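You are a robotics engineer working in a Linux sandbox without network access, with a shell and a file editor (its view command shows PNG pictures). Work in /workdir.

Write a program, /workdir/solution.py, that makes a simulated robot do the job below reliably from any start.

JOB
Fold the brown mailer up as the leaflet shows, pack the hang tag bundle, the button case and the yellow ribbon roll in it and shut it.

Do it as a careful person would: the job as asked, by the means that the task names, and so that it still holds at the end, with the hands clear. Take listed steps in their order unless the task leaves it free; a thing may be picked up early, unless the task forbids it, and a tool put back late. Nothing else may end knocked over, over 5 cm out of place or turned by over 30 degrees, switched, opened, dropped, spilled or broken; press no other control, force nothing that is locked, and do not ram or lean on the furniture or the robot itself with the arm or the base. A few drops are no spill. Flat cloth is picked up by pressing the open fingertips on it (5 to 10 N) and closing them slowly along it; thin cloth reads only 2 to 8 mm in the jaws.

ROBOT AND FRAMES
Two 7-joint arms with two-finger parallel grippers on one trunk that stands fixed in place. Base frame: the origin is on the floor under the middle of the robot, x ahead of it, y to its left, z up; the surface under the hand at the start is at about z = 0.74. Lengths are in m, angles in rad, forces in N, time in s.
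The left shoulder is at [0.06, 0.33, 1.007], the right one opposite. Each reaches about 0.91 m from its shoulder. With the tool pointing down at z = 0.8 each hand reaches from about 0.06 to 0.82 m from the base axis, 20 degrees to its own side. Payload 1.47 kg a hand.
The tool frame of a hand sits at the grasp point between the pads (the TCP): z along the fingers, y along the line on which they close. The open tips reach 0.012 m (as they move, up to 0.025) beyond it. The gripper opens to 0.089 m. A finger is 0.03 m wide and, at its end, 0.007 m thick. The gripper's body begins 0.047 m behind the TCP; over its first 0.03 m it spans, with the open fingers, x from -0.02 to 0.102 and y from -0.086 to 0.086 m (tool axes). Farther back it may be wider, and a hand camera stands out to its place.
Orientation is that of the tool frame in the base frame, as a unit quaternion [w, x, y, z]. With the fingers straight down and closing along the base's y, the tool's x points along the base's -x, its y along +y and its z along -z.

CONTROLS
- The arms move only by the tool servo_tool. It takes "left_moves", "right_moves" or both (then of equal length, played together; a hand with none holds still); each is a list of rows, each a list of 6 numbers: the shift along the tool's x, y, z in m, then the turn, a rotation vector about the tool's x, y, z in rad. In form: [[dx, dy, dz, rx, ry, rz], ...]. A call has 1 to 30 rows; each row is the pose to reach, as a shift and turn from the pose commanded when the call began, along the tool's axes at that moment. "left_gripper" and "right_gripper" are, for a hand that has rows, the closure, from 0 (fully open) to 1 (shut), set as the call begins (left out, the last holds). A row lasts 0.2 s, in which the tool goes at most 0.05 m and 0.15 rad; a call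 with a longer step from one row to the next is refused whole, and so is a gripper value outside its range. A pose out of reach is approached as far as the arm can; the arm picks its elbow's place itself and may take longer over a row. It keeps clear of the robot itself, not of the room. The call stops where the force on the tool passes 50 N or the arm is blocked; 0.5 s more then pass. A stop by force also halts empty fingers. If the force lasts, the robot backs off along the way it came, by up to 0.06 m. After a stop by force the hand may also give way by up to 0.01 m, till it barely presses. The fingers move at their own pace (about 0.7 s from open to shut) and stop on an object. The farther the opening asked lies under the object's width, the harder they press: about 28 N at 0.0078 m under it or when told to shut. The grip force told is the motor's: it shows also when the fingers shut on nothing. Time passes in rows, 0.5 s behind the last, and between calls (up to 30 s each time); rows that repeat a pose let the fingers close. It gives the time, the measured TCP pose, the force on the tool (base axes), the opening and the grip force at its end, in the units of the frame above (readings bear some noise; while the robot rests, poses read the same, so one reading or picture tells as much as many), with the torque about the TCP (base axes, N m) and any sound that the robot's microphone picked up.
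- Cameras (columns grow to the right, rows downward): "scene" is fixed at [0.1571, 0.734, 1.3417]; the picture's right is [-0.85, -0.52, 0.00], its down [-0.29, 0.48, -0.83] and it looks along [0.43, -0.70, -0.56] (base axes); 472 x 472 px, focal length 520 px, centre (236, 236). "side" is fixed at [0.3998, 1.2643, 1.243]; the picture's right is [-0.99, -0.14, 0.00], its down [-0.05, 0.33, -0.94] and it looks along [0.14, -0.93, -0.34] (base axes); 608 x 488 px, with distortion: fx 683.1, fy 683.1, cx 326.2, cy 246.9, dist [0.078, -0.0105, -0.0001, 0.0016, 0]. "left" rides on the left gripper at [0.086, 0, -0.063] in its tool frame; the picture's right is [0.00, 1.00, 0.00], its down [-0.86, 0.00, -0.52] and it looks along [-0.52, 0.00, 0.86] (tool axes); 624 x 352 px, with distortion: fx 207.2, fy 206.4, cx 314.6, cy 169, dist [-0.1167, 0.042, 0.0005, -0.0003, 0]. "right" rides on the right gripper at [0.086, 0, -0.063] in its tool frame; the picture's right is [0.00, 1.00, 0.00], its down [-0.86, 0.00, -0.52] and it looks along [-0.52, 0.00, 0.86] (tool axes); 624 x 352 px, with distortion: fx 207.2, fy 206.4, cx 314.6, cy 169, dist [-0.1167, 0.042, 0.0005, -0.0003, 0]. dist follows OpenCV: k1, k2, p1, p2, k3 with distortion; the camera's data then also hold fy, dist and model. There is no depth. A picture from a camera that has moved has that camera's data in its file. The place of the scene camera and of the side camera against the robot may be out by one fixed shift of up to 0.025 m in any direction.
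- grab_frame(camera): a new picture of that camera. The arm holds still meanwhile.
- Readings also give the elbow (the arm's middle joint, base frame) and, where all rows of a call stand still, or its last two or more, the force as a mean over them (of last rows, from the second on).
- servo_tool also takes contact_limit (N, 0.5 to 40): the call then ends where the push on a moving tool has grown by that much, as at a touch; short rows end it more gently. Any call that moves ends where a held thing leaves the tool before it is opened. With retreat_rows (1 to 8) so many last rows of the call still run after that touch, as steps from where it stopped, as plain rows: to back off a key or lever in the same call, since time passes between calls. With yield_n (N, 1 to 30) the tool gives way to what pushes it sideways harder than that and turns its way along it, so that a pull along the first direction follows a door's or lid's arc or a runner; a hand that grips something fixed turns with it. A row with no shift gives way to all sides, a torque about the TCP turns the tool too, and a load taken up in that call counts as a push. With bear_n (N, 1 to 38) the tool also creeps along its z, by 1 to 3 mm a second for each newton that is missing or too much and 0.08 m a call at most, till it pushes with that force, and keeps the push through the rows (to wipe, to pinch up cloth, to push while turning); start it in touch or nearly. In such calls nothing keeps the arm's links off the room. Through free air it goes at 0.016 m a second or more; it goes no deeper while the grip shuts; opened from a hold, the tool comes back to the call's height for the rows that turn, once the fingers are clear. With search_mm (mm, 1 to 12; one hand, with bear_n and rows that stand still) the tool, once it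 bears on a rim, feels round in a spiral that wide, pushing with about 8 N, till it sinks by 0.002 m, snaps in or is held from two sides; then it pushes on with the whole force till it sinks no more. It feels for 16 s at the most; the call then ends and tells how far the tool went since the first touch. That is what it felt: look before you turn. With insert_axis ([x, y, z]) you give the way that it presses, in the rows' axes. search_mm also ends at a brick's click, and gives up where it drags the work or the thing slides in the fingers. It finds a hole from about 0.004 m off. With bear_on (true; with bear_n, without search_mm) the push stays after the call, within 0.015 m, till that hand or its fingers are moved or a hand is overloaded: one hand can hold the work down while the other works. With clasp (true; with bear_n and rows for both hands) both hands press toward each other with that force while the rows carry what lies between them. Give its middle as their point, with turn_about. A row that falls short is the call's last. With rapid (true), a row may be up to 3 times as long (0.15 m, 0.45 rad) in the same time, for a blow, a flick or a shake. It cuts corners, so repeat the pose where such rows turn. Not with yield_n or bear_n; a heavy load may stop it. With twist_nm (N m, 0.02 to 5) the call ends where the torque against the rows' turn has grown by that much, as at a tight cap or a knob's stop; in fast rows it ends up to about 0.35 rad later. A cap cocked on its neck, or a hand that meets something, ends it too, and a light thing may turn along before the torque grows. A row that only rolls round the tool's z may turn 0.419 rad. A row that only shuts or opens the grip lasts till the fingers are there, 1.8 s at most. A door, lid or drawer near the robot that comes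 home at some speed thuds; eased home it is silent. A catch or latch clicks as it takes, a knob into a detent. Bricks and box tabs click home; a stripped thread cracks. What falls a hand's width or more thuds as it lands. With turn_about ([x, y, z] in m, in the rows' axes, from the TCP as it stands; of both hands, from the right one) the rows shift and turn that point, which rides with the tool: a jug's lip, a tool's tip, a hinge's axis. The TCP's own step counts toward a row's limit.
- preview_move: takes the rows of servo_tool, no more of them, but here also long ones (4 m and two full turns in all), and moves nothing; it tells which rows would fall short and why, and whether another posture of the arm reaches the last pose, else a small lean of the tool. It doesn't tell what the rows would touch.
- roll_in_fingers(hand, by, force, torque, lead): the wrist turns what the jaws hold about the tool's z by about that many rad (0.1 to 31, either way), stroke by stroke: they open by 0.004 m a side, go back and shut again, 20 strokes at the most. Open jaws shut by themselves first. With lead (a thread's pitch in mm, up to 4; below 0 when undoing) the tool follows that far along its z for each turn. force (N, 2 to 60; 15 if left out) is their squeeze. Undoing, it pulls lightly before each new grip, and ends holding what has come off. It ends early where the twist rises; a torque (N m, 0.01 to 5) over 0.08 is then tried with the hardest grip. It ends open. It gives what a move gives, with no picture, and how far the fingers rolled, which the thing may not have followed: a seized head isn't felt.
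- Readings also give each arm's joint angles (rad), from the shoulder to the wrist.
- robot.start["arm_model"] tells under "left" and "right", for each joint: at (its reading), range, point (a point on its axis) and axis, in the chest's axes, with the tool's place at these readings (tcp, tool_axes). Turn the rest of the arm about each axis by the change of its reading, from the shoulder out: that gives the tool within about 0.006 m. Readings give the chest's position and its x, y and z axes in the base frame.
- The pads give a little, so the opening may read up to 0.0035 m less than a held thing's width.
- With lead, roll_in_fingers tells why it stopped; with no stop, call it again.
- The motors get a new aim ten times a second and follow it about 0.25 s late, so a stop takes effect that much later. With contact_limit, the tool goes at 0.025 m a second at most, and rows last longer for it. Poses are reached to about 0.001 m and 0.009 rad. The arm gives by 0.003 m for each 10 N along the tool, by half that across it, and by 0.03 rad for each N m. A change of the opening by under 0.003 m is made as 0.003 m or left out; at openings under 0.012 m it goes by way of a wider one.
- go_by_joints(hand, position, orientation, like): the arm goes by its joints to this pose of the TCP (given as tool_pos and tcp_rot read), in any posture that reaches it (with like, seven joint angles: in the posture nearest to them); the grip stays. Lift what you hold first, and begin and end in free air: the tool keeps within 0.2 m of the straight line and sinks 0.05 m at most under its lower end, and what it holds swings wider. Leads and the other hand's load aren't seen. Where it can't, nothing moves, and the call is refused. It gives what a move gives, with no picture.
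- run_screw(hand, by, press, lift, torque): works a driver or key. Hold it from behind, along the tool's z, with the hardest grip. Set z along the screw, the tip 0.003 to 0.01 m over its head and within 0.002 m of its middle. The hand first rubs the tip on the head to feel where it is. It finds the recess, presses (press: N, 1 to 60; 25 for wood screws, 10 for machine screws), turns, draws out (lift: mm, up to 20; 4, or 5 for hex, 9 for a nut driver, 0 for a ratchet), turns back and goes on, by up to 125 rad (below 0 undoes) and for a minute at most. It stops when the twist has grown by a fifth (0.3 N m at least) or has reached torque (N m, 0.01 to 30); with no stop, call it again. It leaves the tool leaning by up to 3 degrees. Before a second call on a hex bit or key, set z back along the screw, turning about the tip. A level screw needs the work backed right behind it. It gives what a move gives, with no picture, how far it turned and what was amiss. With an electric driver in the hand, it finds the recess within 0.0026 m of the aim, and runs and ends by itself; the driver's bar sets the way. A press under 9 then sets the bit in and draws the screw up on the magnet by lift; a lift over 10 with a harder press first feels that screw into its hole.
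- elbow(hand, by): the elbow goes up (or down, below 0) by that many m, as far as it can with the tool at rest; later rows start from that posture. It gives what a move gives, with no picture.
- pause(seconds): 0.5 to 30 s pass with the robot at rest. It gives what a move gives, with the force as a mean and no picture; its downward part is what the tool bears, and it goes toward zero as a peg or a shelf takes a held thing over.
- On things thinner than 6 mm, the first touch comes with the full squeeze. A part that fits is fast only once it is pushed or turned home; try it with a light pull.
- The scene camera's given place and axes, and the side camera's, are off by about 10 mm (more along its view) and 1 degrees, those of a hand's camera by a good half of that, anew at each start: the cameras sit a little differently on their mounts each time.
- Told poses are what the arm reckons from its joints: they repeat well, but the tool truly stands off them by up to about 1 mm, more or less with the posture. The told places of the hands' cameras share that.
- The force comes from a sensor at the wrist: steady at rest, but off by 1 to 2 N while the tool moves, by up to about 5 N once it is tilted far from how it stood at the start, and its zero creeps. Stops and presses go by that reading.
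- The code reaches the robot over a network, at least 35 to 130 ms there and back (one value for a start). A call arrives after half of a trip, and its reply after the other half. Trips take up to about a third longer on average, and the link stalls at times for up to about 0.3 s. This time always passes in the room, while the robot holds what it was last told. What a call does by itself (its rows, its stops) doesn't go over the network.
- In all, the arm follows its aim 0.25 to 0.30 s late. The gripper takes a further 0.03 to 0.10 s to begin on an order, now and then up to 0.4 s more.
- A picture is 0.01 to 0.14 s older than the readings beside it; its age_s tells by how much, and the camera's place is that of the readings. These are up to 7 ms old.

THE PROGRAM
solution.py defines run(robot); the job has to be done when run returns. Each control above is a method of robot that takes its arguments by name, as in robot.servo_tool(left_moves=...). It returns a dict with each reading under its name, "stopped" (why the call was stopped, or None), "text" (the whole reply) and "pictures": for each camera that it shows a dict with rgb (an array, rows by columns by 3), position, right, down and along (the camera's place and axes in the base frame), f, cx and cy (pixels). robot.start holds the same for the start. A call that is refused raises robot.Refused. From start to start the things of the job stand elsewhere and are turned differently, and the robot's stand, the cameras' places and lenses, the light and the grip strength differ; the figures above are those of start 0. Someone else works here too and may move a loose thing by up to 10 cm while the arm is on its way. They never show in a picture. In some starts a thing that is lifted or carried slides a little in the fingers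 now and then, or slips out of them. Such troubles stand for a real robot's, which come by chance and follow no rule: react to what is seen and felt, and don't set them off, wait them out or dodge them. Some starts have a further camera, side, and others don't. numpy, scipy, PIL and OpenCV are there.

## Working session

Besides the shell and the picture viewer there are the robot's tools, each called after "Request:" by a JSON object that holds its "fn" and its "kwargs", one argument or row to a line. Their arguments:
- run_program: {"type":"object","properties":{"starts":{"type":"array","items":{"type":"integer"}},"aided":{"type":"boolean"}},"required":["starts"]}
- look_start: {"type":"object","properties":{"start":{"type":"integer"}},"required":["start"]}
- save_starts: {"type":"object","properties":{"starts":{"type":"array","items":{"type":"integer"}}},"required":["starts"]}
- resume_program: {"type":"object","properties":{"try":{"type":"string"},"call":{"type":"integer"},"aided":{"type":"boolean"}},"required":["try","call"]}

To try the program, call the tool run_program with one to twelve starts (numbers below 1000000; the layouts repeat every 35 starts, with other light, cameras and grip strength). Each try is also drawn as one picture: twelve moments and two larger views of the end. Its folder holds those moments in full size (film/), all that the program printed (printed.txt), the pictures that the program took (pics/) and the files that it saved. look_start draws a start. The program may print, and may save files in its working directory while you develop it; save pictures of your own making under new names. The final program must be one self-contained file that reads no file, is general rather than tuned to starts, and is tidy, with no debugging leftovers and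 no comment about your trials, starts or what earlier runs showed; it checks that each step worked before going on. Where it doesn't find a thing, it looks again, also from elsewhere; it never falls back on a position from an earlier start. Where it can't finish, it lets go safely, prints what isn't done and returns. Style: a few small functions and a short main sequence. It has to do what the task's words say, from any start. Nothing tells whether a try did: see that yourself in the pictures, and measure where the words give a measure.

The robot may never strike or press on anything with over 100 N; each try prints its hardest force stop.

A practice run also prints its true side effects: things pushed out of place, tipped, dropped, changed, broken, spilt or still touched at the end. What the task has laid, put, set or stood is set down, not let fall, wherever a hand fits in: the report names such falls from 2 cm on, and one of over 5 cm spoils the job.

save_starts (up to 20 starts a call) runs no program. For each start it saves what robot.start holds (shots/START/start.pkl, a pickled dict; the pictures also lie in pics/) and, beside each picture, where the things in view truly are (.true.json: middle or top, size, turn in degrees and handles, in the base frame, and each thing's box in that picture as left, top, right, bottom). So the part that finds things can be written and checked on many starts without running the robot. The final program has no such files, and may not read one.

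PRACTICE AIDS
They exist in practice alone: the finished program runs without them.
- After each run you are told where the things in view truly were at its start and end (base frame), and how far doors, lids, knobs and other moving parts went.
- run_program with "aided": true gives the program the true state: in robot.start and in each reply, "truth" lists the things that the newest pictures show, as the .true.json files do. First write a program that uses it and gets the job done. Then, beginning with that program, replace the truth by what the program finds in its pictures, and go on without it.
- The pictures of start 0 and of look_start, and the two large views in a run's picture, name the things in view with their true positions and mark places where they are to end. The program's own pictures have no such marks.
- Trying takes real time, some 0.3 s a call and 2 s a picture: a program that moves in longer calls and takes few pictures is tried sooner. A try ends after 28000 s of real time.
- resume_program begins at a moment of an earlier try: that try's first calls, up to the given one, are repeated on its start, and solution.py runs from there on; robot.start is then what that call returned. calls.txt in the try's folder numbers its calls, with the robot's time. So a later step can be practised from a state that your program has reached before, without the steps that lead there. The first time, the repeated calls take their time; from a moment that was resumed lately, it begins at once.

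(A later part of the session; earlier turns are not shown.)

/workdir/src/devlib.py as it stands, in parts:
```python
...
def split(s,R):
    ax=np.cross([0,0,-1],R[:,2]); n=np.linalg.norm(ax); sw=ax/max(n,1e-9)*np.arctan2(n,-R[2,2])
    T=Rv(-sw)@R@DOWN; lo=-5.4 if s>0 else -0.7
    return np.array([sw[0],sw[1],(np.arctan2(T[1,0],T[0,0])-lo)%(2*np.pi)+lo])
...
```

View /workdir/view/ends084.png

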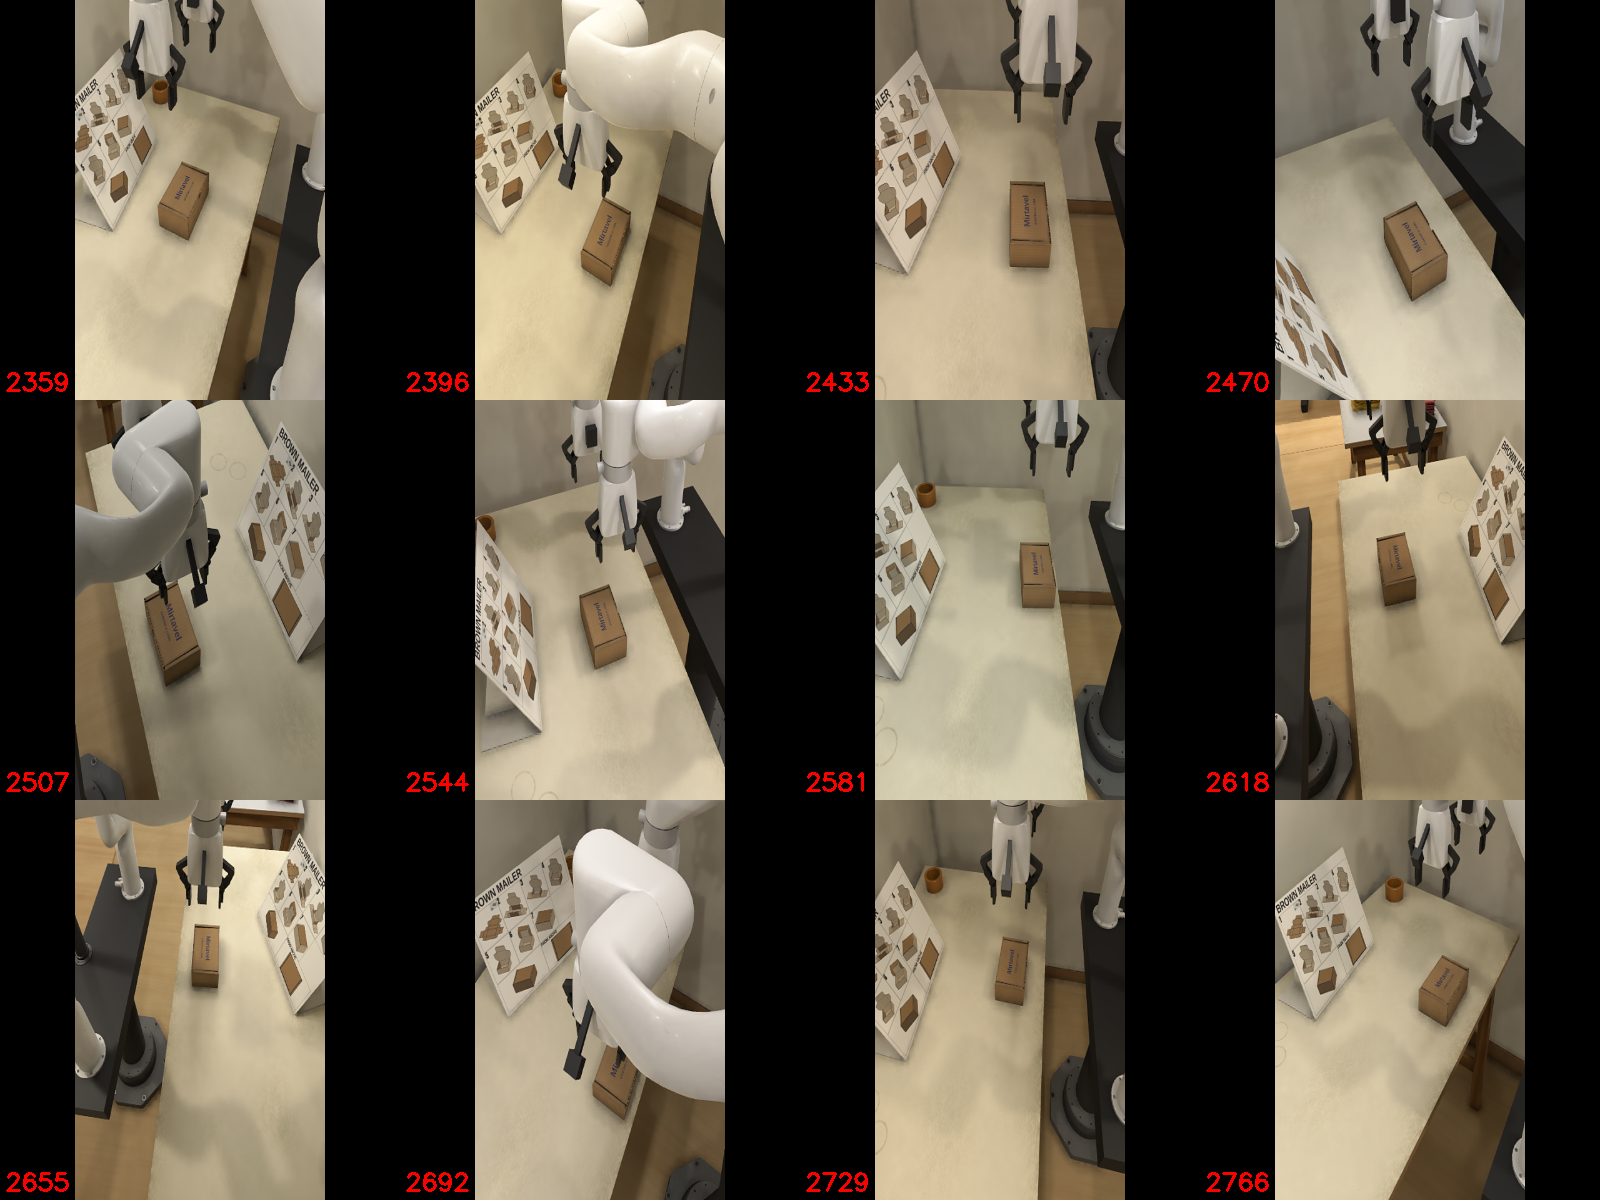

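```bash
cd /workdir; cat parts/4_things.py; sed -n '264,296p' runs/084_start2655/calls.txt | tr '\n' ';'; echo; sed -n '285,335p' runs/084_start2729/calls.txt | tr '\n' ';'; echo; cat tools/sheet.py
```

```text
# ------------------------------------------------------- handling the things

MIDDLE = 25
PIVOT = 55 * Y


def is_flat(box):
    return box.folds['front wall'] < 20


def thing_pose(place, azimuth, tilt, width, height):
    """The jaws round a thing, with their lowest corner at a height."""
    rotation = axes(lean(tilt, azimuth), heading(azimuth))
    return place + (height + 15 * abs(cs(tilt)[1])) * Z - rotation @ tip(width), rotation


def best_grip(job, name):
    """(side, azimuth, tilt) for picking a thing up: upright and square where the arm reaches."""
    width, (place, yaw) = THINGS[name][0], whereabouts(job, name)
    hands = HAND if is_flat(job.box) else [1 if place[1] < job.box.place[1] else -1]
    skews = dict.fromkeys(range(0, 180, 20), 0) if name == 'yellow ribbon roll' else {
        skew: 2 * abs(skew) for skew in (0, 14, -14, 28, -28)}
    options = []
    for s, (skew, cost), flip, tilt in product(hands, skews.items(), (0, 180), (10, -10, -20, -30, -45)):
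        outward = bearing(place - shoulder(s))
        azimuth = wrap(yaw + skew + flip, outward + 25 * s)
        reach = np.linalg.norm(stretch(s, thing_pose(place, azimuth, tilt, width, 0)))
        if abs(azimuth - outward - 25 * s) < 115 and reach < 685:
            cost += 10 - tilt + np.linalg.norm(place - shoulder(s)) / 15 + abs(azimuth - 100 * s) / 30
            options.append((cost, s, azimuth, tilt))
    if not options:
        raise Trouble(f'the {name} is out of reach')
    return min(options)[1:]


def search(job, name):
    """Look for a thing from one place after another."""
    job.arms.withdraw(job.box.place)
    for x, y, s in product((0, 110, -90), (140, 460), HAND):
        place = np.array([np.clip(job.edge + 170, 450, 520) + x, -s * y, 330])
        job.arms.move({s: (place, axes(-Z, -s * Y))})
        found = job.view(s).find_thing(name, job.edge)
        job.arms.withdraw(job.box.place)
        if found:
            return found
    raise Trouble(f'the {name} is nowhere to be seen')


def whereabouts(job, name):
    job.things[name] = job.things.get(name) or search(job, name)
    return job.things[name]


def spot_again(job, side, name, place, yaw, distance):
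    """Look at a thing under the hand, which should still be near this place."""
    found = job.things[name] = job.view(side).find_thing(name, job.edge)
    turned = 0 if not found or name == 'yellow ribbon roll' else wrap(found[1] - yaw, 0, 180)
    if not found or np.linalg.norm(found[0] - place) > distance or abs(turned) > 15:
        raise Trouble(f'the {name} is not where it was')
    return found[0], turned


def pick_up(job, name):
    """Look at a thing from close by, take it and lift it a little; gives the grip."""
    arms, width = job.arms, THINGS[name][0]
    place, yaw = whereabouts(job, name)
    s, azimuth, tilt = best_grip(job, name)
    arms.enter({s: thing_pose(place, azimuth, tilt, width, 100)}, grip={s: OPEN})
    place, turned = spot_again(job, s, name, place, yaw, 25)
    low = thing_pose(place, azimuth + turned, tilt, width, 2.5)
    arms.move({s: [raised(low, 50), raised(low, 28)]})
    spot_again(job, s, name, place, yaw + turned, 12)
    job.things[name] = None
    if arms.move({s: low}, step=4, touch=6):
        raise Trouble(f'something is in the way of the {name}')
    arms.grip({s: width - 7})
    arms.move({s: raised(low, 30)}, step=15)
    check_held(arms, s, name)
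    return s, azimuth + turned, tilt


def check_held(arms, side, name):
    if not -5 < arms.width(side) - THINGS[name][0] < 6:
        raise Trouble(f'the {name} is not in the fingers')


def set_down(arms, side, name, floor):
    """Lower the held thing till it touches, at most to the pose floor, and let it go."""
    check_held(arms, side, name)
    if not arms.move({side: floor}, step=2, touch=3.5):
        raise Trouble(f'nothing took the weight of the {name}')
    arms.grip({side: THINGS[name][0] + 14})


def turning_spot(edge):
    return np.array([np.clip(500, edge + 80, edge + 170), MIDDLE, 0])


def room_left(job, place):
    """How far a place is from where the mailer and the hands at work will be."""
    sweep = np.linspace(job.box.place + job.box.turn @ PIVOT, turning_spot(job.edge), 9)
    from_blank = np.linalg.norm(sweep - place, axis=1).min() - 305
    return min(abs(place[1] - MIDDLE) - 400, from_blank if is_flat(job.box) else 99)


def park(job, name):
    """Put a thing down at the side, out of the way and within easy reach."""
    arms, width = job.arms, THINGS[name][0]
    s, azimuth, tilt = pick_up(job, name)
    others = [found[0] for found in job.things.values() if found]
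    spots = [np.array([x, MIDDLE - y * s, 0])
             for x, y in product(np.arange(job.edge + 60, min(job.edge + 350, 690), 10), (415, 440, 465))]

    def merit(spot):
        clearance = min([130] + [np.linalg.norm(spot - other) for other in others])
        return clearance + 10 * min(0, room_left(job, spot)) - (abs(spot[0] - 500) + abs(spot[1])) / 20

    spot = max(spots, key=merit)
    azimuth = wrap(azimuth, bearing(spot - shoulder(s)))
    over = thing_pose(spot, np.clip(azimuth, -125, 125), tilt, width, 32)
    arms.move({s: [over, raised(over, -20)]}, step=20)
    set_down(arms, s, name, raised(over, -37))
    arms.move({s: raised(over, 70)})
    job.things[name] = job.view(s).find_thing(name, job.edge)


def clear_table(job):
    """Move the things out of the way of the folding."""
    for _ in range(4 * len(THINGS)):
        in_way = [name for name in THINGS if room_left(job, whereabouts(job, name)[0]) < -12]
        if not in_way:
            return
        try:
            park(job, max(in_way, key=lambda name: abs(job.things[name][0][1] - MIDDLE)))
        except Trouble:
            job.arms.let_go()
        job.arms.withdraw(job.box.place)
    raise Trouble('the things could not be moved aside')


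def bring_to_hand(job, name):
    """Move a thing that lies far out or close to the mailer, which is slid away from it first."""
    beside = whereabouts(job, name)[0][1] - MIDDLE
    centre(job, MIDDLE + np.copysign(max(0, 260 - abs(beside)), -beside))
    if abs(beside) < 260 or best_grip(job, name)[2] < 0:
        park(job, name)
        job.arms.withdraw(job.box.place)
        centre(job)


def lay_in(job, name):
    """Carry a thing into the mailer from the side and set it on what is there, clear of the tuck flap's place."""
    arms, box, width = job.arms, job.box, THINGS[name][0]
    s, _, tilt = pick_up(job, name)

    def over(x, y, height, turn=0):
        return thing_pose(box.place + box.turn @ (x, y, 0), box.yaw - 90 - turn, tilt, width, height)

    arms.move({s: over(260 * s, -25, 33, 25 * s)}, step=25)
    check_held(arms, s, name)
    arms.move({s: [over(215 * s, -18, 84, 12 * s), over(130 * s, -10, 84), over(0, -4, 82)]}, step=28)
    check_held(arms, s, name)
    arms.move({s: over(0, 8, 23 + THING_HEIGHT * len(job.packed))}, step=18)
    set_down(arms, s, name, over(0, 8, -3))
    arms.move({s: [over(0, -8, 80), over(60 * s, -40, 120), over(220 * s, -60, 140, 50 * s)]})


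def is_packed(job, name, views):
    height = 3 + THING_HEIGHT * (len(job.packed) + 1)
    finds = [view.find_thing(name, job.edge, height) for view in views]
    return any((abs(job.box.turn.T @ (found[0] - job.box.place))[:2] < (70, 48)).all() for found in finds if found)


def pack(job):
    """Stack the things in the mailer and see each one lying there."""
    for name in THINGS:
        for _ in range(2 * TRIES):
            try:
                bring_to_hand(job, name)
                lay_in(job, name)
            except Trouble:
                job.arms.let_go()
            if is_packed(job, name, job.look()):
                job.packed.append(name)
                break
        else:
            raise Trouble(f'the {name} did not get into the mailer')


264 628.8 s grab_frame;265 636.0 s servo_tool;266 638.2 s servo_tool;267 638.3 s grab_frame;268 639.7 s servo_tool;269 639.9 s grab_frame;270 641.7 s servo_tool;271 643.3 s servo_tool;272 645.2 s servo_tool;273 649.9 s servo_tool;274 652.0 s servo_tool;275 652.1 s grab_frame;276 652.3 s grab_frame;277 659.1 s servo_tool;278 661.4 s servo_tool;279 661.5 s grab_frame;280 662.9 s servo_tool;281 663.1 s grab_frame;282 665.5 s servo_tool;283 667.6 s servo_tool;284 668.8 s servo_tool;285 672.3 s servo_tool;286 675.4 s servo_tool;287 677.0 s servo_tool;288 680.0 s servo_tool;289 681.8 s servo_tool;290 685.5 s servo_tool;291 690.3 s servo_tool;292 693.8 s servo_tool;293 695.9 s servo_tool;294 696.0 s grab_frame;295 696.2 s grab_frame;296 705.2 s servo_tool;
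285 687.9 s grab_frame;286 695.6 s servo_tool;287 695.7 s grab_frame;288 697.1 s servo_tool;289 697.2 s grab_frame;290 699.5 s servo_tool;291 701.6 s servo_tool;292 702.6 s servo_tool;293 706.3 s servo_tool;294 709.6 s servo_tool;295 711.5 s servo_tool;296 713.3 s servo_tool;297 715.0 s servo_tool;298 720.0 s servo_tool;299 724.5 s servo_tool;300 726.6 s go_by_joints;301 728.5 s servo_tool;302 728.6 s grab_frame;303 728.8 s grab_frame;304 733.6 s servo_tool;305 735.2 s go_by_joints;306 736.3 s servo_tool;307 736.4 s grab_frame;308 737.8 s servo_tool;309 739.5 s go_by_joints;310 740.5 s servo_tool;311 740.6 s grab_frame;312 742.1 s servo_tool;313 743.7 s go_by_joints;314 748.4 s servo_tool;315 750.8 s servo_tool;316 751.0 s grab_frame;317 752.5 s servo_tool;318 752.6 s grab_frame;319 754.8 s servo_tool;320 756.9 s servo_tool;321 758.0 s servo_tool;322 761.4 s servo_tool;323 764.6 s servo_tool;324 765.9 s servo_tool;325 768.6 s servo_tool;326 770.5 s servo_tool;327 774.0 s servo_tool;328 778.9 s servo_tool;329 782.5 s servo_tool;330 785.5 s go_by_joints;331 787.3 s servo_tool;332 787.5 s grab_frame;333 787.6 s grab_frame;334 795.7 s servo_tool;335 798.6 s servo_tool;
"""sheet.py RUNDIR lo hi [cols]: contact sheet of the program's own pictures"""
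import sys,glob,cv2,numpy as np,os
d=sys.argv[1]; lo,hi=int(sys.argv[2]),int(sys.argv[3]); c=int(sys.argv[4]) if sys.argv[4:] else 4
fs=[f for f in sorted(glob.glob(f'/workdir/runs/{d}/pics/*.png')) if lo<=int(os.path.basename(f)[:3])<=hi]
ims=[]
for f in fs:
    im=cv2.resize(cv2.imread(f),(416,235),interpolation=cv2.INTER_AREA)
    cv2.putText(im,os.path.basename(f)[:-4],(4,16),0,0.55,(0,0,255),2); ims.append(im)
ims+=[np.zeros_like(ims[0])]*(-len(ims)%c)
cv2.imwrite('/workdir/view/a.png',np.vstack([np.hstack(ims[i:i+c]) for i in range(0,len(ims),c)])); print(len(fs))
```

```bash
cd /workdir; python3 - <<'E'
import glob,cv2,numpy as np,os
def pics(d): return sorted(glob.glob(f'runs/084_start{d}/pics/*.png'))
def grabs(d):
    return [int(l.split()[0]) for l in open(f'runs/084_start{d}/calls.txt') if 'grab_frame' in l]
for d,lo,hi in ((2655,263,296),(2729,284,334),(2766,304,355)):
    fs=[f for f in pics(d) if not os.path.basename(f).startswith('000')]
    g=grabs(d)
    print(d,len(fs),len(g))
    ims=[]
    for f,c in zip(fs,g):
        if lo<=c<=hi:
            im=cv2.resize(cv2.imread(f),(416,235),interpolation=cv2.INTER_AREA)
            cv2.putText(im,f'{d} call {c} '+os.path.basename(f)[4:-4],(4,16),0,0.55,(0,0,255),2); ims.append(im)
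    ims+=[np.zeros_like(ims[0])]*(-len(ims)%4)
    cv2.imwrite(f'view/r{d}.png',np.vstack([np.hstack(ims[i:i+4]) for i in range(0,len(ims),4)]))
E
```

```text
2655 58 58
2729 60 60
2766 63 63
```

View /workdir/view/r2655.png

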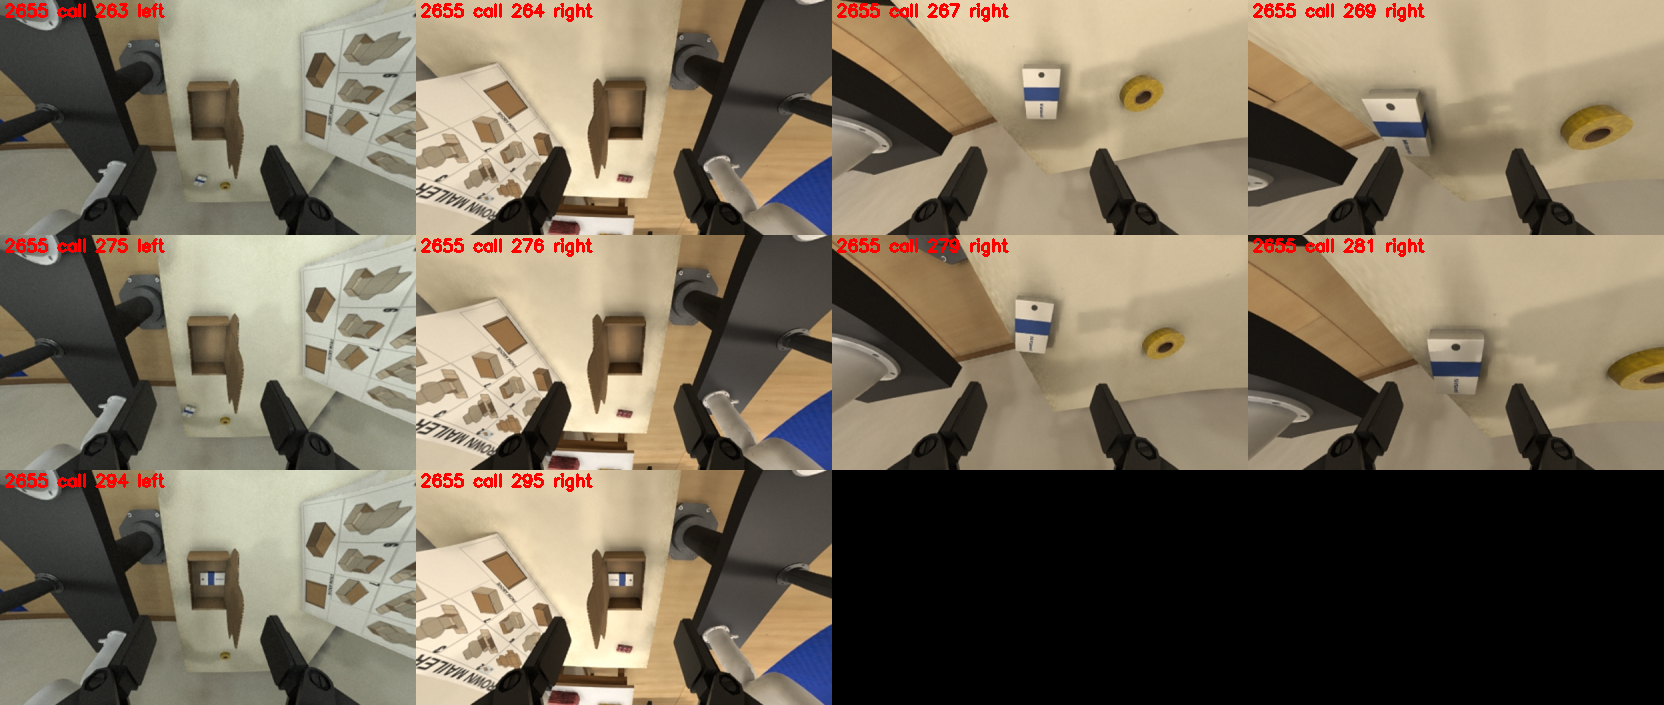

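View /workdir/view/r2729.png

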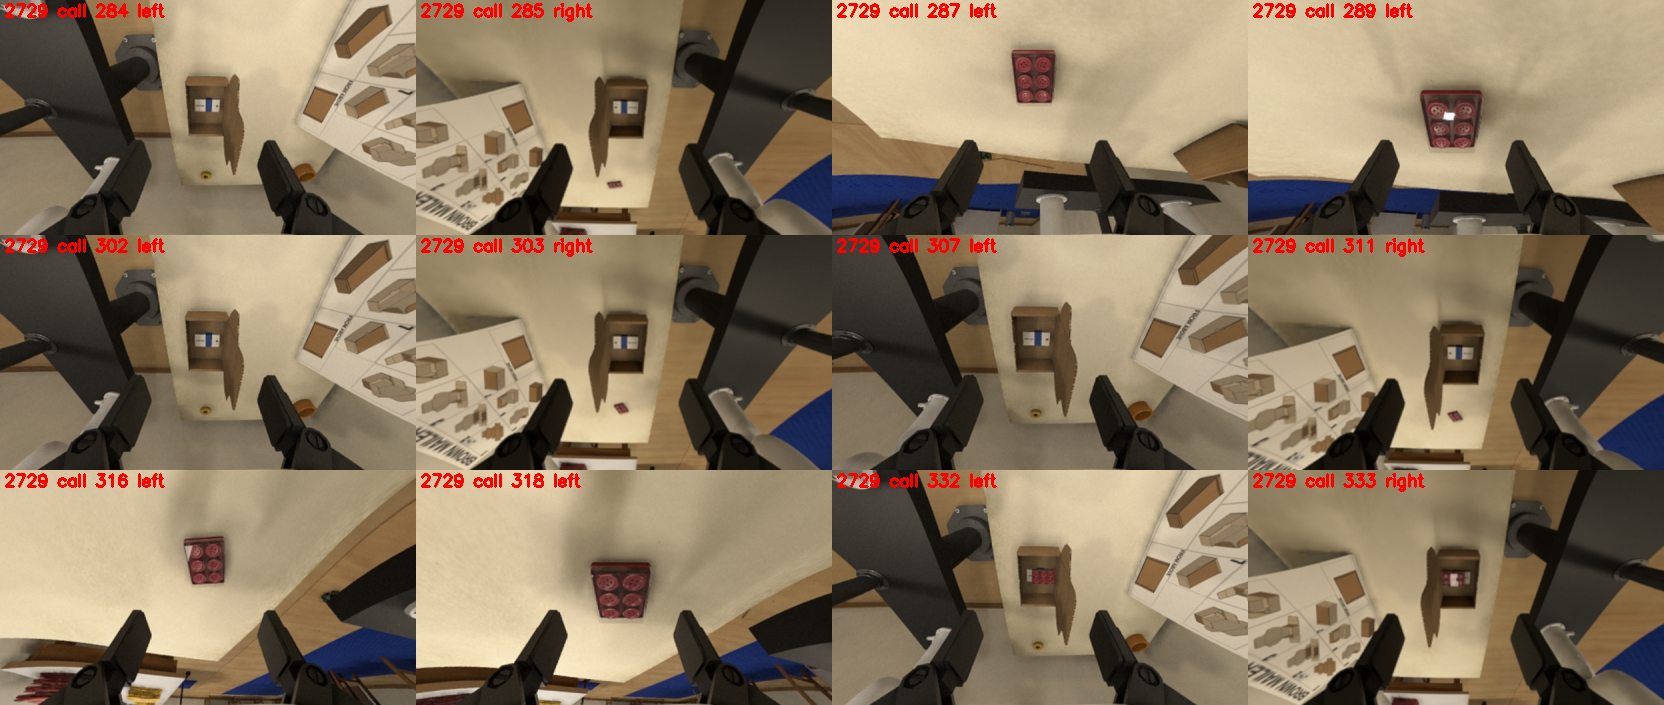

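View /workdir/view/r2766.png

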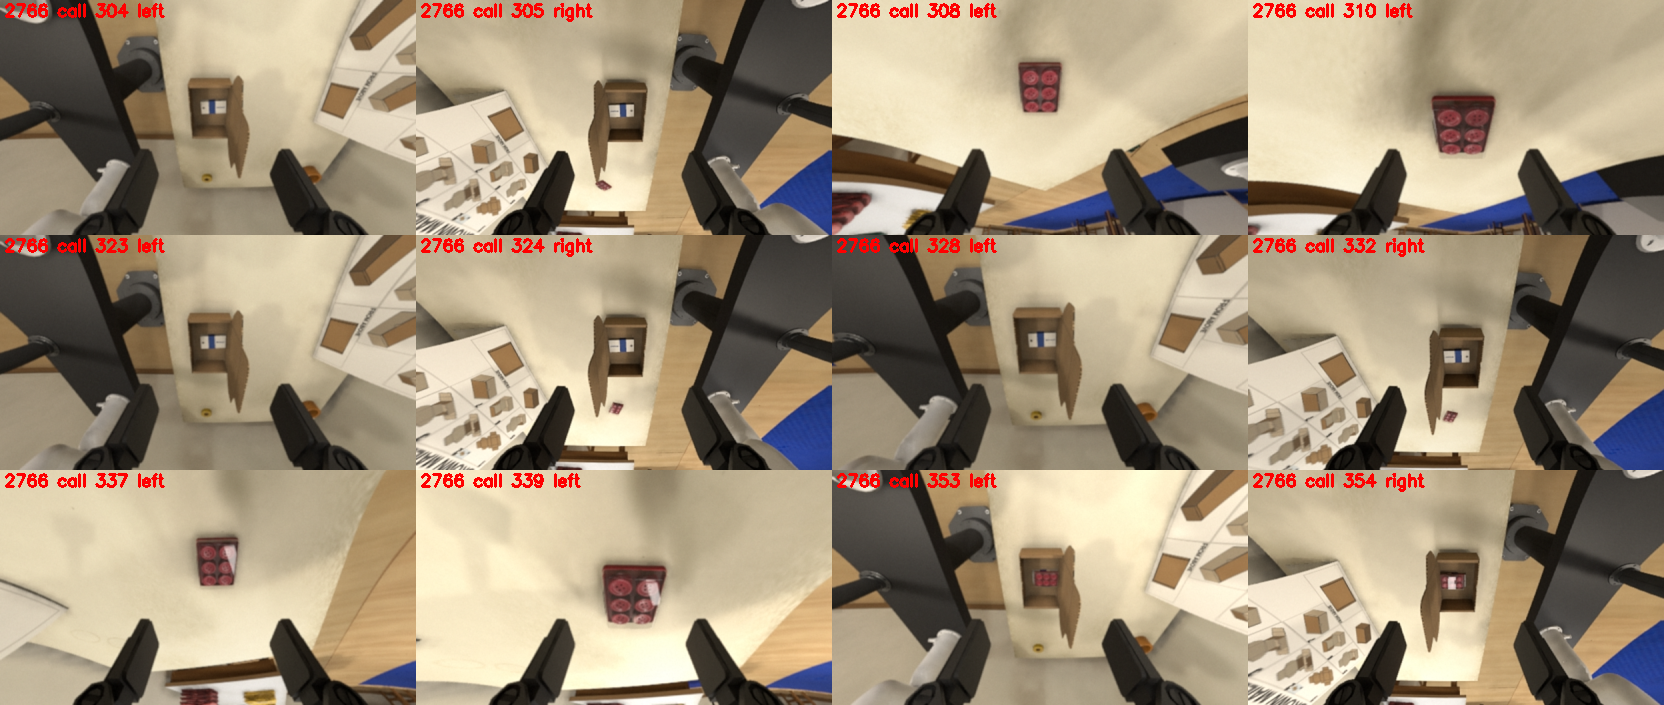

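```bash
cd /workdir; python3 - <<'E'
import glob,cv2,numpy as np,os
def pics(d): return sorted(glob.glob(f'runs/084_start{d}/pics/*.png'))
def grabs(d):
    return [int(l.split()[0]) for l in open(f'runs/084_start{d}/calls.txt') if 'grab_frame' in l]
ims=[]
for d,lo,hi in ((2396,9,39),(2618,10,66),(2692,9,70)):
    fs=[f for f in pics(d) if not os.path.basename(f).startswith('000')]
    g=grabs(d)
    for f,c in zip(fs,g):
        if lo<=c<=hi:
            im=cv2.resize(cv2.imread(f),(312,176),interpolation=cv2.INTER_AREA)
            cv2.putText(im,f'{d} call {c} '+os.path.basename(f)[4:-4],(4,16),0,0.5,(0,0,255),2); ims.append(im)
    ims+=[np.zeros_like(ims[0])]*(-len(ims)%5)
cv2.imwrite(f'view/a.png',np.vstack([np.hstack(ims[i:i+5]) for i in range(0,len(ims),5)]))
E
```

```text
(no output)
```

View /workdir/view/a.png

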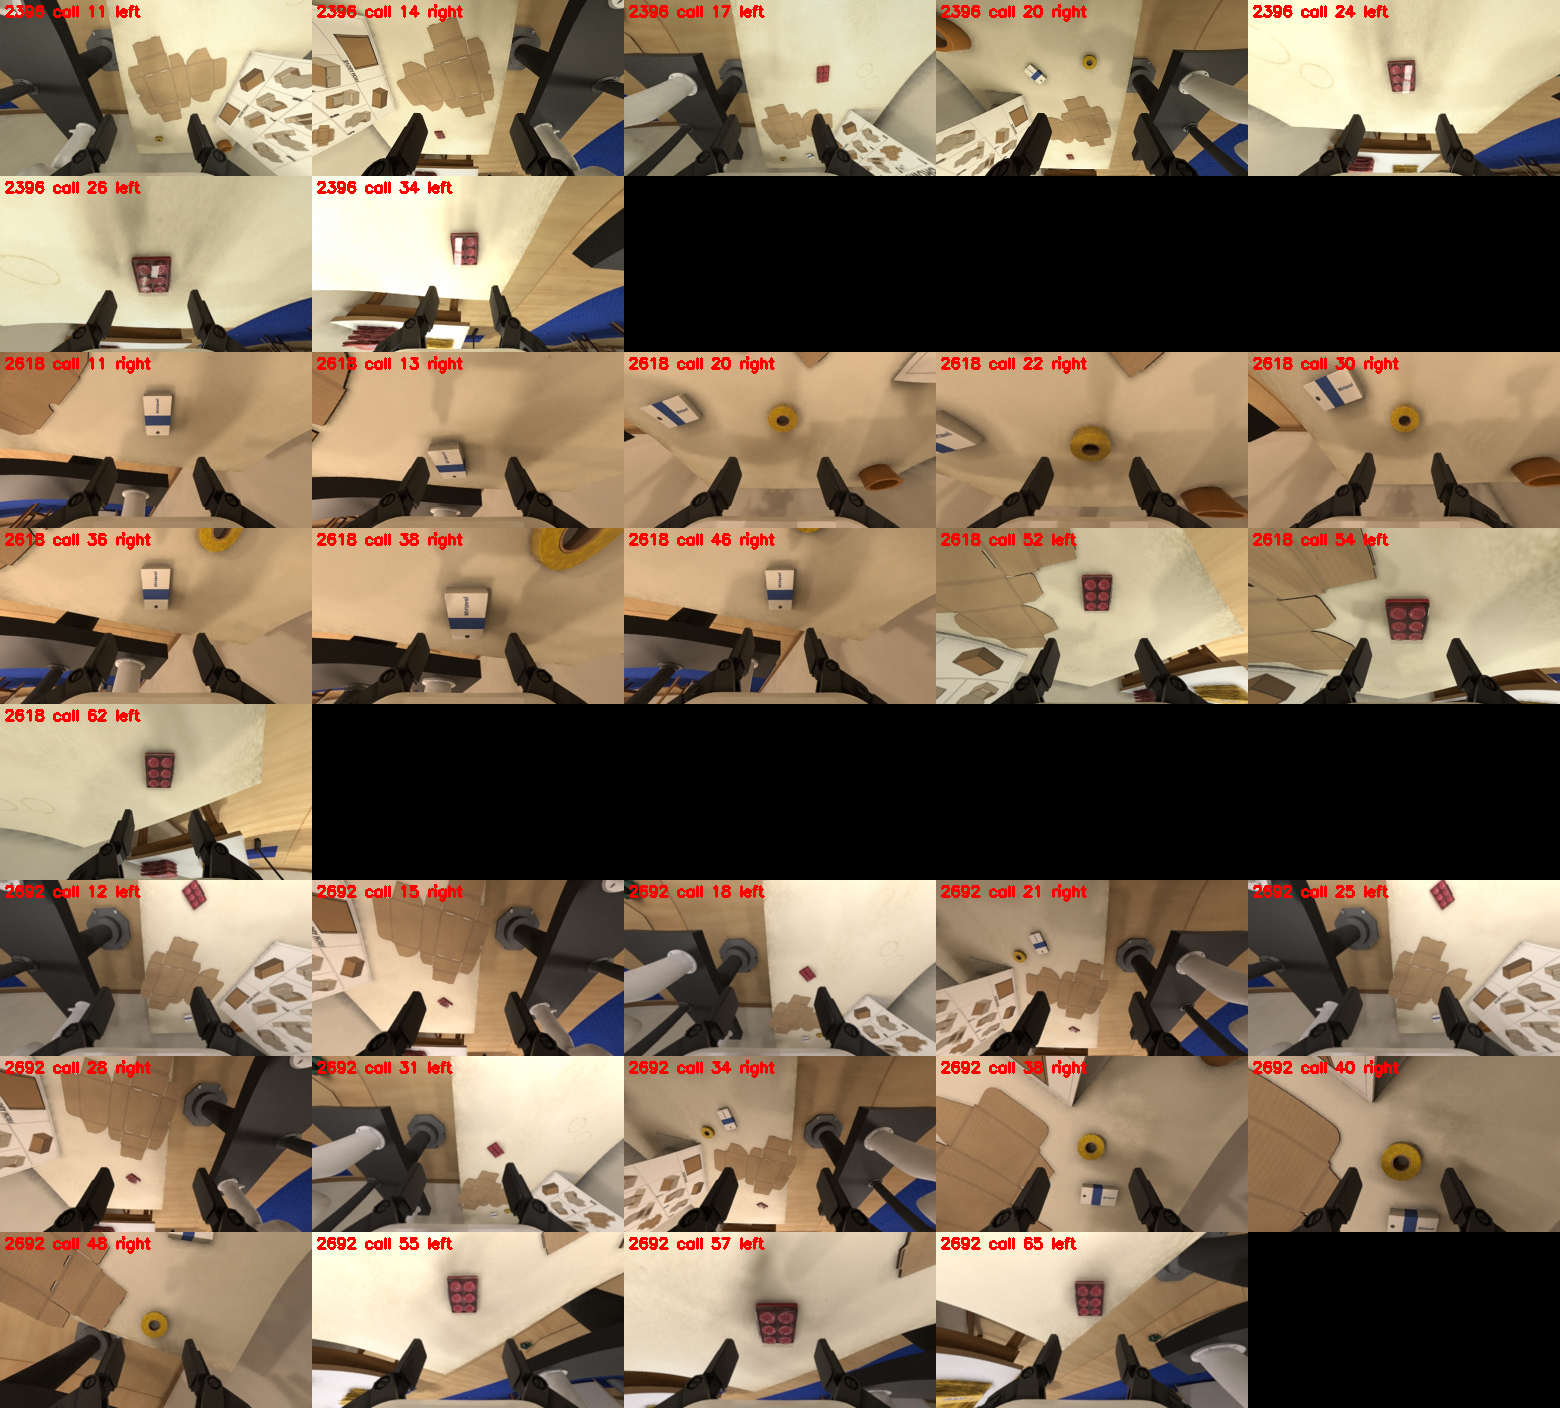

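Request:
{"fn": "run_program", "kwargs": {
  "starts": [2800,2837,2874,2911,2948,2985,3022,3070,3107,3144,3181,3218]
}}

```text
start 2800: the program ran to its end; ended at 1131 s after 486 calls; force stops 0; side effects: none; picture: runs/085_start2800/film.png
truly, at the start (base frame, m): brown mailer middle [0.51, 0.152, 0.741], turned -113.0 degrees; hang tag bundle middle [0.572, -0.22, 0.748], turned 61.0 degrees; brown mailer inside top [0.514, 0.15, 0.743], turned -113.0 degrees; button case middle [0.631, 0.47, 0.748], turned 97.0 degrees; yellow ribbon roll middle [0.761, -0.195, 0.748], turned -1.0 degrees; brown mailer left front ear middle [0.474, 0.294, 0.741], turned to -0.0 degrees (shut 90.0, open 0.0); brown mailer left wall top middle [0.573, 0.298, 0.741], turned to 0.0 degrees (shut 90.0, open 0.0); brown mailer left outer wall middle [0.559, 0.266, 0.741], turned to -0.0 degrees (shut 90.0, open 0.0); brown mailer right inner wall middle [0.433, -0.027, 0.741], turned to 0.0 degrees (shut 90.0, open 0.0); brown mailer left inner wall middle [0.586, 0.33, 0.741], turned to 0.0 degrees (shut 90.0, open 0.0); brown mailer right wall top middle [0.447, 0.005, 0.741], turned to 0.0 degrees (shut 90.0, open 0.0); brown mailer front wall middle [0.427, 0.187, 0.741], turned to 0.0 degrees (shut 90.0, open 0.0); brown mailer right outer wall middle [0.46, 0.037, 0.741], turned to -0.0 degrees (shut 90.0, open 0.0); brown mailer right back ear middle [0.546, 0.01, 0.741], turned to 0.0 degrees (shut 90.0, open 0.0); brown mailer left back ear middle [0.638, 0.223, 0.741], turned to 0.0 degrees (shut 90.0, open 0.0); brown mailer right front ear middle [0.382, 0.08, 0.741], turned to -0.0 degrees (shut 90.0, open 0.0)
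truly, at the end (base frame, m): brown mailer middle [0.506, 0.024, 0.741], turned -89.0 degrees; hang tag bundle middle [0.506, 0.022, 0.751], turned -179.0 degrees; brown mailer inside top [0.51, 0.024, 0.743], turned -89.0 degrees; button case middle [0.517, 0.023, 0.767], turned 1.0 degrees; yellow ribbon roll middle [0.51, 0.02, 0.784], turned 152.0 degrees; brown mailer right wall top middle [0.507, -0.066, 0.804], turned to 90.5 degrees (shut 90.0, open 0.0); brown mailer left wall top middle [0.504, 0.114, 0.804], turned to 94.9 degrees (shut 90.0, open 0.0); brown mailer right lid wing middle [0.507, -0.059, 0.779], turned to 89.0 degrees (shut 90.0, open 0.0); brown mailer left lid wing middle [0.505, 0.107, 0.779], turned to 88.0 degrees (shut 90.0, open 0.0); brown mailer lid middle [0.506, 0.024, 0.802], turned to 91.1 degrees (shut 90.0, open 0.0); brown mailer right outer wall middle [0.507, -0.07, 0.773], turned to 89.6 degrees (shut 90.0, open 0.0); brown mailer left outer wall middle [0.504, 0.117, 0.773], turned to 89.6 degrees (shut 90.0, open 0.0); brown mailer right inner wall middle [0.507, -0.063, 0.773], turned to 88.9 degrees (shut 90.0, open 0.0); brown mailer left inner wall middle [0.504, 0.111, 0.773], turned to 85.4 degrees (shut 90.0, open 0.0); brown mailer right front ear middle [0.474, -0.067, 0.772], turned to 89.5 degrees (shut 90.0, open 0.0); brown mailer left front ear middle [0.471, 0.114, 0.772], turned to 89.5 degrees (shut 90.0, open 0.0)
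truly, parts that move: brown mailer left front ear turns from 90 (shut) to 0 (open) degrees: -0 at the start, -7.4 to 148.8 on the way, 89.5 at the end; brown mailer left wall top turns from 90 (shut) to 0 (open) degrees: 0 at the start, -0.5 to 99.5 on the way, 94.9 at the end; brown mailer left outer wall turns from 90 (shut) to 0 (open) degrees: -0 at the start, -0.5 to 90.4 on the way, 89.6 at the end; brown mailer right inner wall turns from 90 (shut) to 0 (open) degrees: 0 at the start, 0 to 109.6 on the way, 88.9 at the end; brown mailer left inner wall turns from 90 (shut) to 0 (open) degrees: 0 at the start, 0 to 109.4 on the way, 85.4 at the end; brown mailer right wall top turns from 90 (shut) to 0 (open) degrees: 0 at the start, -0.5 to 97.8 on the way, 90.5 at the end; brown mailer front wall turns from 90 (shut) to 0 (open) degrees: 0 at the start, 0 to 138.4 on the way, 89.2 at the end; brown mailer right outer wall turns from 90 (shut) to 0 (open) degrees: -0 at the start, -0 to 90.4 on the way, 89.6 at the end
The mailer is folded, packed and shut.

start 2837: the program ran to its end; ended at 943 s after 408 calls; force stops 0; side effects: none; picture: runs/085_start2837/film.png
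truly, at the start (base frame, m): brown mailer middle [0.513, 0.078, 0.741], turned -83.0 degrees; hang tag bundle middle [0.548, -0.255, 0.748], turned -27.0 degrees; brown mailer inside top [0.517, 0.079, 0.743], turned -83.0 degrees; button case middle [0.53, 0.43, 0.748], turned -118.0 degrees; yellow ribbon roll middle [0.661, -0.155, 0.748], turned -120.0 degrees; brown mailer right front ear middle [0.439, -0.048, 0.741], turned to -0.0 degrees (shut 90.0, open 0.0); brown mailer right inner wall middle [0.538, -0.114, 0.741], turned to 0.0 degrees (shut 90.0, open 0.0); brown mailer right wall top middle [0.533, -0.08, 0.741], turned to 0.0 degrees (shut 90.0, open 0.0); brown mailer right outer wall middle [0.529, -0.046, 0.741], turned to -0.0 degrees (shut 90.0, open 0.0); brown mailer left front ear middle [0.409, 0.182, 0.741], turned to -0.0 degrees (shut 90.0, open 0.0); brown mailer left wall top middle [0.492, 0.237, 0.741], turned to 0.0 degrees (shut 90.0, open 0.0); brown mailer left outer wall middle [0.497, 0.202, 0.741], turned to -0.0 degrees (shut 90.0, open 0.0); brown mailer right back ear middle [0.616, -0.025, 0.741], turned to 0.0 degrees (shut 90.0, open 0.0); brown mailer front wall middle [0.423, 0.067, 0.741], turned to -0.0 degrees (shut 90.0, open 0.0); brown mailer left inner wall middle [0.488, 0.271, 0.741], turned to 0.0 degrees (shut 90.0, open 0.0); brown mailer left back ear middle [0.586, 0.205, 0.741], turned to 0.0 degrees (shut 90.0, open 0.0)
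truly, at the end (base frame, m): brown mailer middle [0.497, 0.021, 0.741], turned -90.0 degrees; hang tag bundle middle [0.493, 0.021, 0.751], turned -179.0 degrees; brown mailer inside top [0.501, 0.021, 0.743], turned -90.0 degrees; button case middle [0.506, 0.022, 0.767], turned -180.0 degrees; yellow ribbon roll middle [0.499, 0.022, 0.784], turned -36.0 degrees; brown mailer right wall top middle [0.498, -0.069, 0.804], turned to 92.0 degrees (shut 90.0, open 0.0); brown mailer left wall top middle [0.496, 0.111, 0.804], turned to 93.8 degrees (shut 90.0, open 0.0); brown mailer left lid wing middle [0.497, 0.103, 0.779], turned to 89.0 degrees (shut 90.0, open 0.0); brown mailer right lid wing middle [0.498, -0.061, 0.779], turned to 89.0 degrees (shut 90.0, open 0.0); brown mailer lid middle [0.497, 0.021, 0.803], turned to 90.6 degrees (shut 90.0, open 0.0); brown mailer left outer wall middle [0.496, 0.114, 0.773], turned to 89.6 degrees (shut 90.0, open 0.0); brown mailer right outer wall middle [0.498, -0.073, 0.773], turned to 89.6 degrees (shut 90.0, open 0.0); brown mailer right inner wall middle [0.498, -0.065, 0.773], turned to 87.4 degrees (shut 90.0, open 0.0); brown mailer left inner wall middle [0.496, 0.107, 0.773], turned to 85.6 degrees (shut 90.0, open 0.0); brown mailer right front ear middle [0.465, -0.069, 0.772], turned to 89.5 degrees (shut 90.0, open 0.0); brown mailer left front ear middle [0.463, 0.111, 0.772], turned to 89.5 degrees (shut 90.0, open 0.0)
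truly, parts that move: brown mailer right front ear turns from 90 (shut) to 0 (open) degrees: -0 at the start, -3.9 to 149.3 on the way, 89.5 at the end; brown mailer right inner wall turns from 90 (shut) to 0 (open) degrees: 0 at the start, 0 to 110.1 on the way, 87.4 at the end; brown mailer right wall top turns from 90 (shut) to 0 (open) degrees: 0 at the start, -0.5 to 93.9 on the way, 92 at the end; brown mailer right outer wall turns from 90 (shut) to 0 (open) degrees: -0 at the start, -0 to 90.5 on the way, 89.6 at the end; brown mailer left front ear turns from 90 (shut) to 0 (open) degrees: -0 at the start, -3.9 to 154.4 on the way, 89.5 at the end; brown mailer left wall top turns from 90 (shut) to 0 (open) degrees: 0 at the start, -0.4 to 99.4 on the way, 93.8 at the end; brown mailer left outer wall turns from 90 (shut) to 0 (open) degrees: -0 at the start, -0.4 to 90.4 on the way, 89.6 at the end; brown mailer right back ear turns from 90 (shut) to 0 (open) degrees: 0 at the start, -3.9 to 145.4 on the way, 89.5 at the end
The mailer is folded, packed and shut.

start 2874: the program ran to its end; ended at 958 s after 398 calls; force stops 0; side effects: none; picture: runs/085_start2874/film.png
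truly, at the start (base frame, m): brown mailer middle [0.474, 0.161, 0.741], turned -133.0 degrees; hang tag bundle middle [0.558, -0.152, 0.748], turned 52.0 degrees; brown mailer inside top [0.477, 0.158, 0.743], turned -133.0 degrees; button case middle [0.545, 0.435, 0.748], turned 47.0 degrees; yellow ribbon roll middle [0.555, -0.26, 0.748], turned -37.0 degrees; brown mailer left front ear middle [0.489, 0.306, 0.741], turned to -0.0 degrees (shut 90.0, open 0.0); brown mailer front wall middle [0.408, 0.222, 0.741], turned to 0.0 degrees (shut 90.0, open 0.0); brown mailer left outer wall middle [0.56, 0.252, 0.741], turned to -0.0 degrees (shut 90.0, open 0.0); brown mailer right lid wing middle [0.533, -0.04, 0.741], turned to 0.0 degrees (shut 90.0, open 0.0); brown mailer tuck flap middle [0.667, -0.021, 0.741], turned to -0.0 degrees (shut 90.0, open 0.0); brown mailer left wall top middle [0.584, 0.277, 0.741], turned to 0.0 degrees (shut 90.0, open 0.0); brown mailer left inner wall middle [0.607, 0.302, 0.741], turned to 0.0 degrees (shut 90.0, open 0.0); brown mailer left back ear middle [0.619, 0.184, 0.741], turned to 0.0 degrees (shut 90.0, open 0.0); brown mailer lid middle [0.605, 0.038, 0.741], turned to -0.0 degrees (shut 90.0, open 0.0); brown mailer back wall middle [0.54, 0.098, 0.741], turned to -0.0 degrees (shut 90.0, open 0.0); brown mailer right front ear middle [0.329, 0.137, 0.741], turned to -0.0 degrees (shut 90.0, open 0.0)
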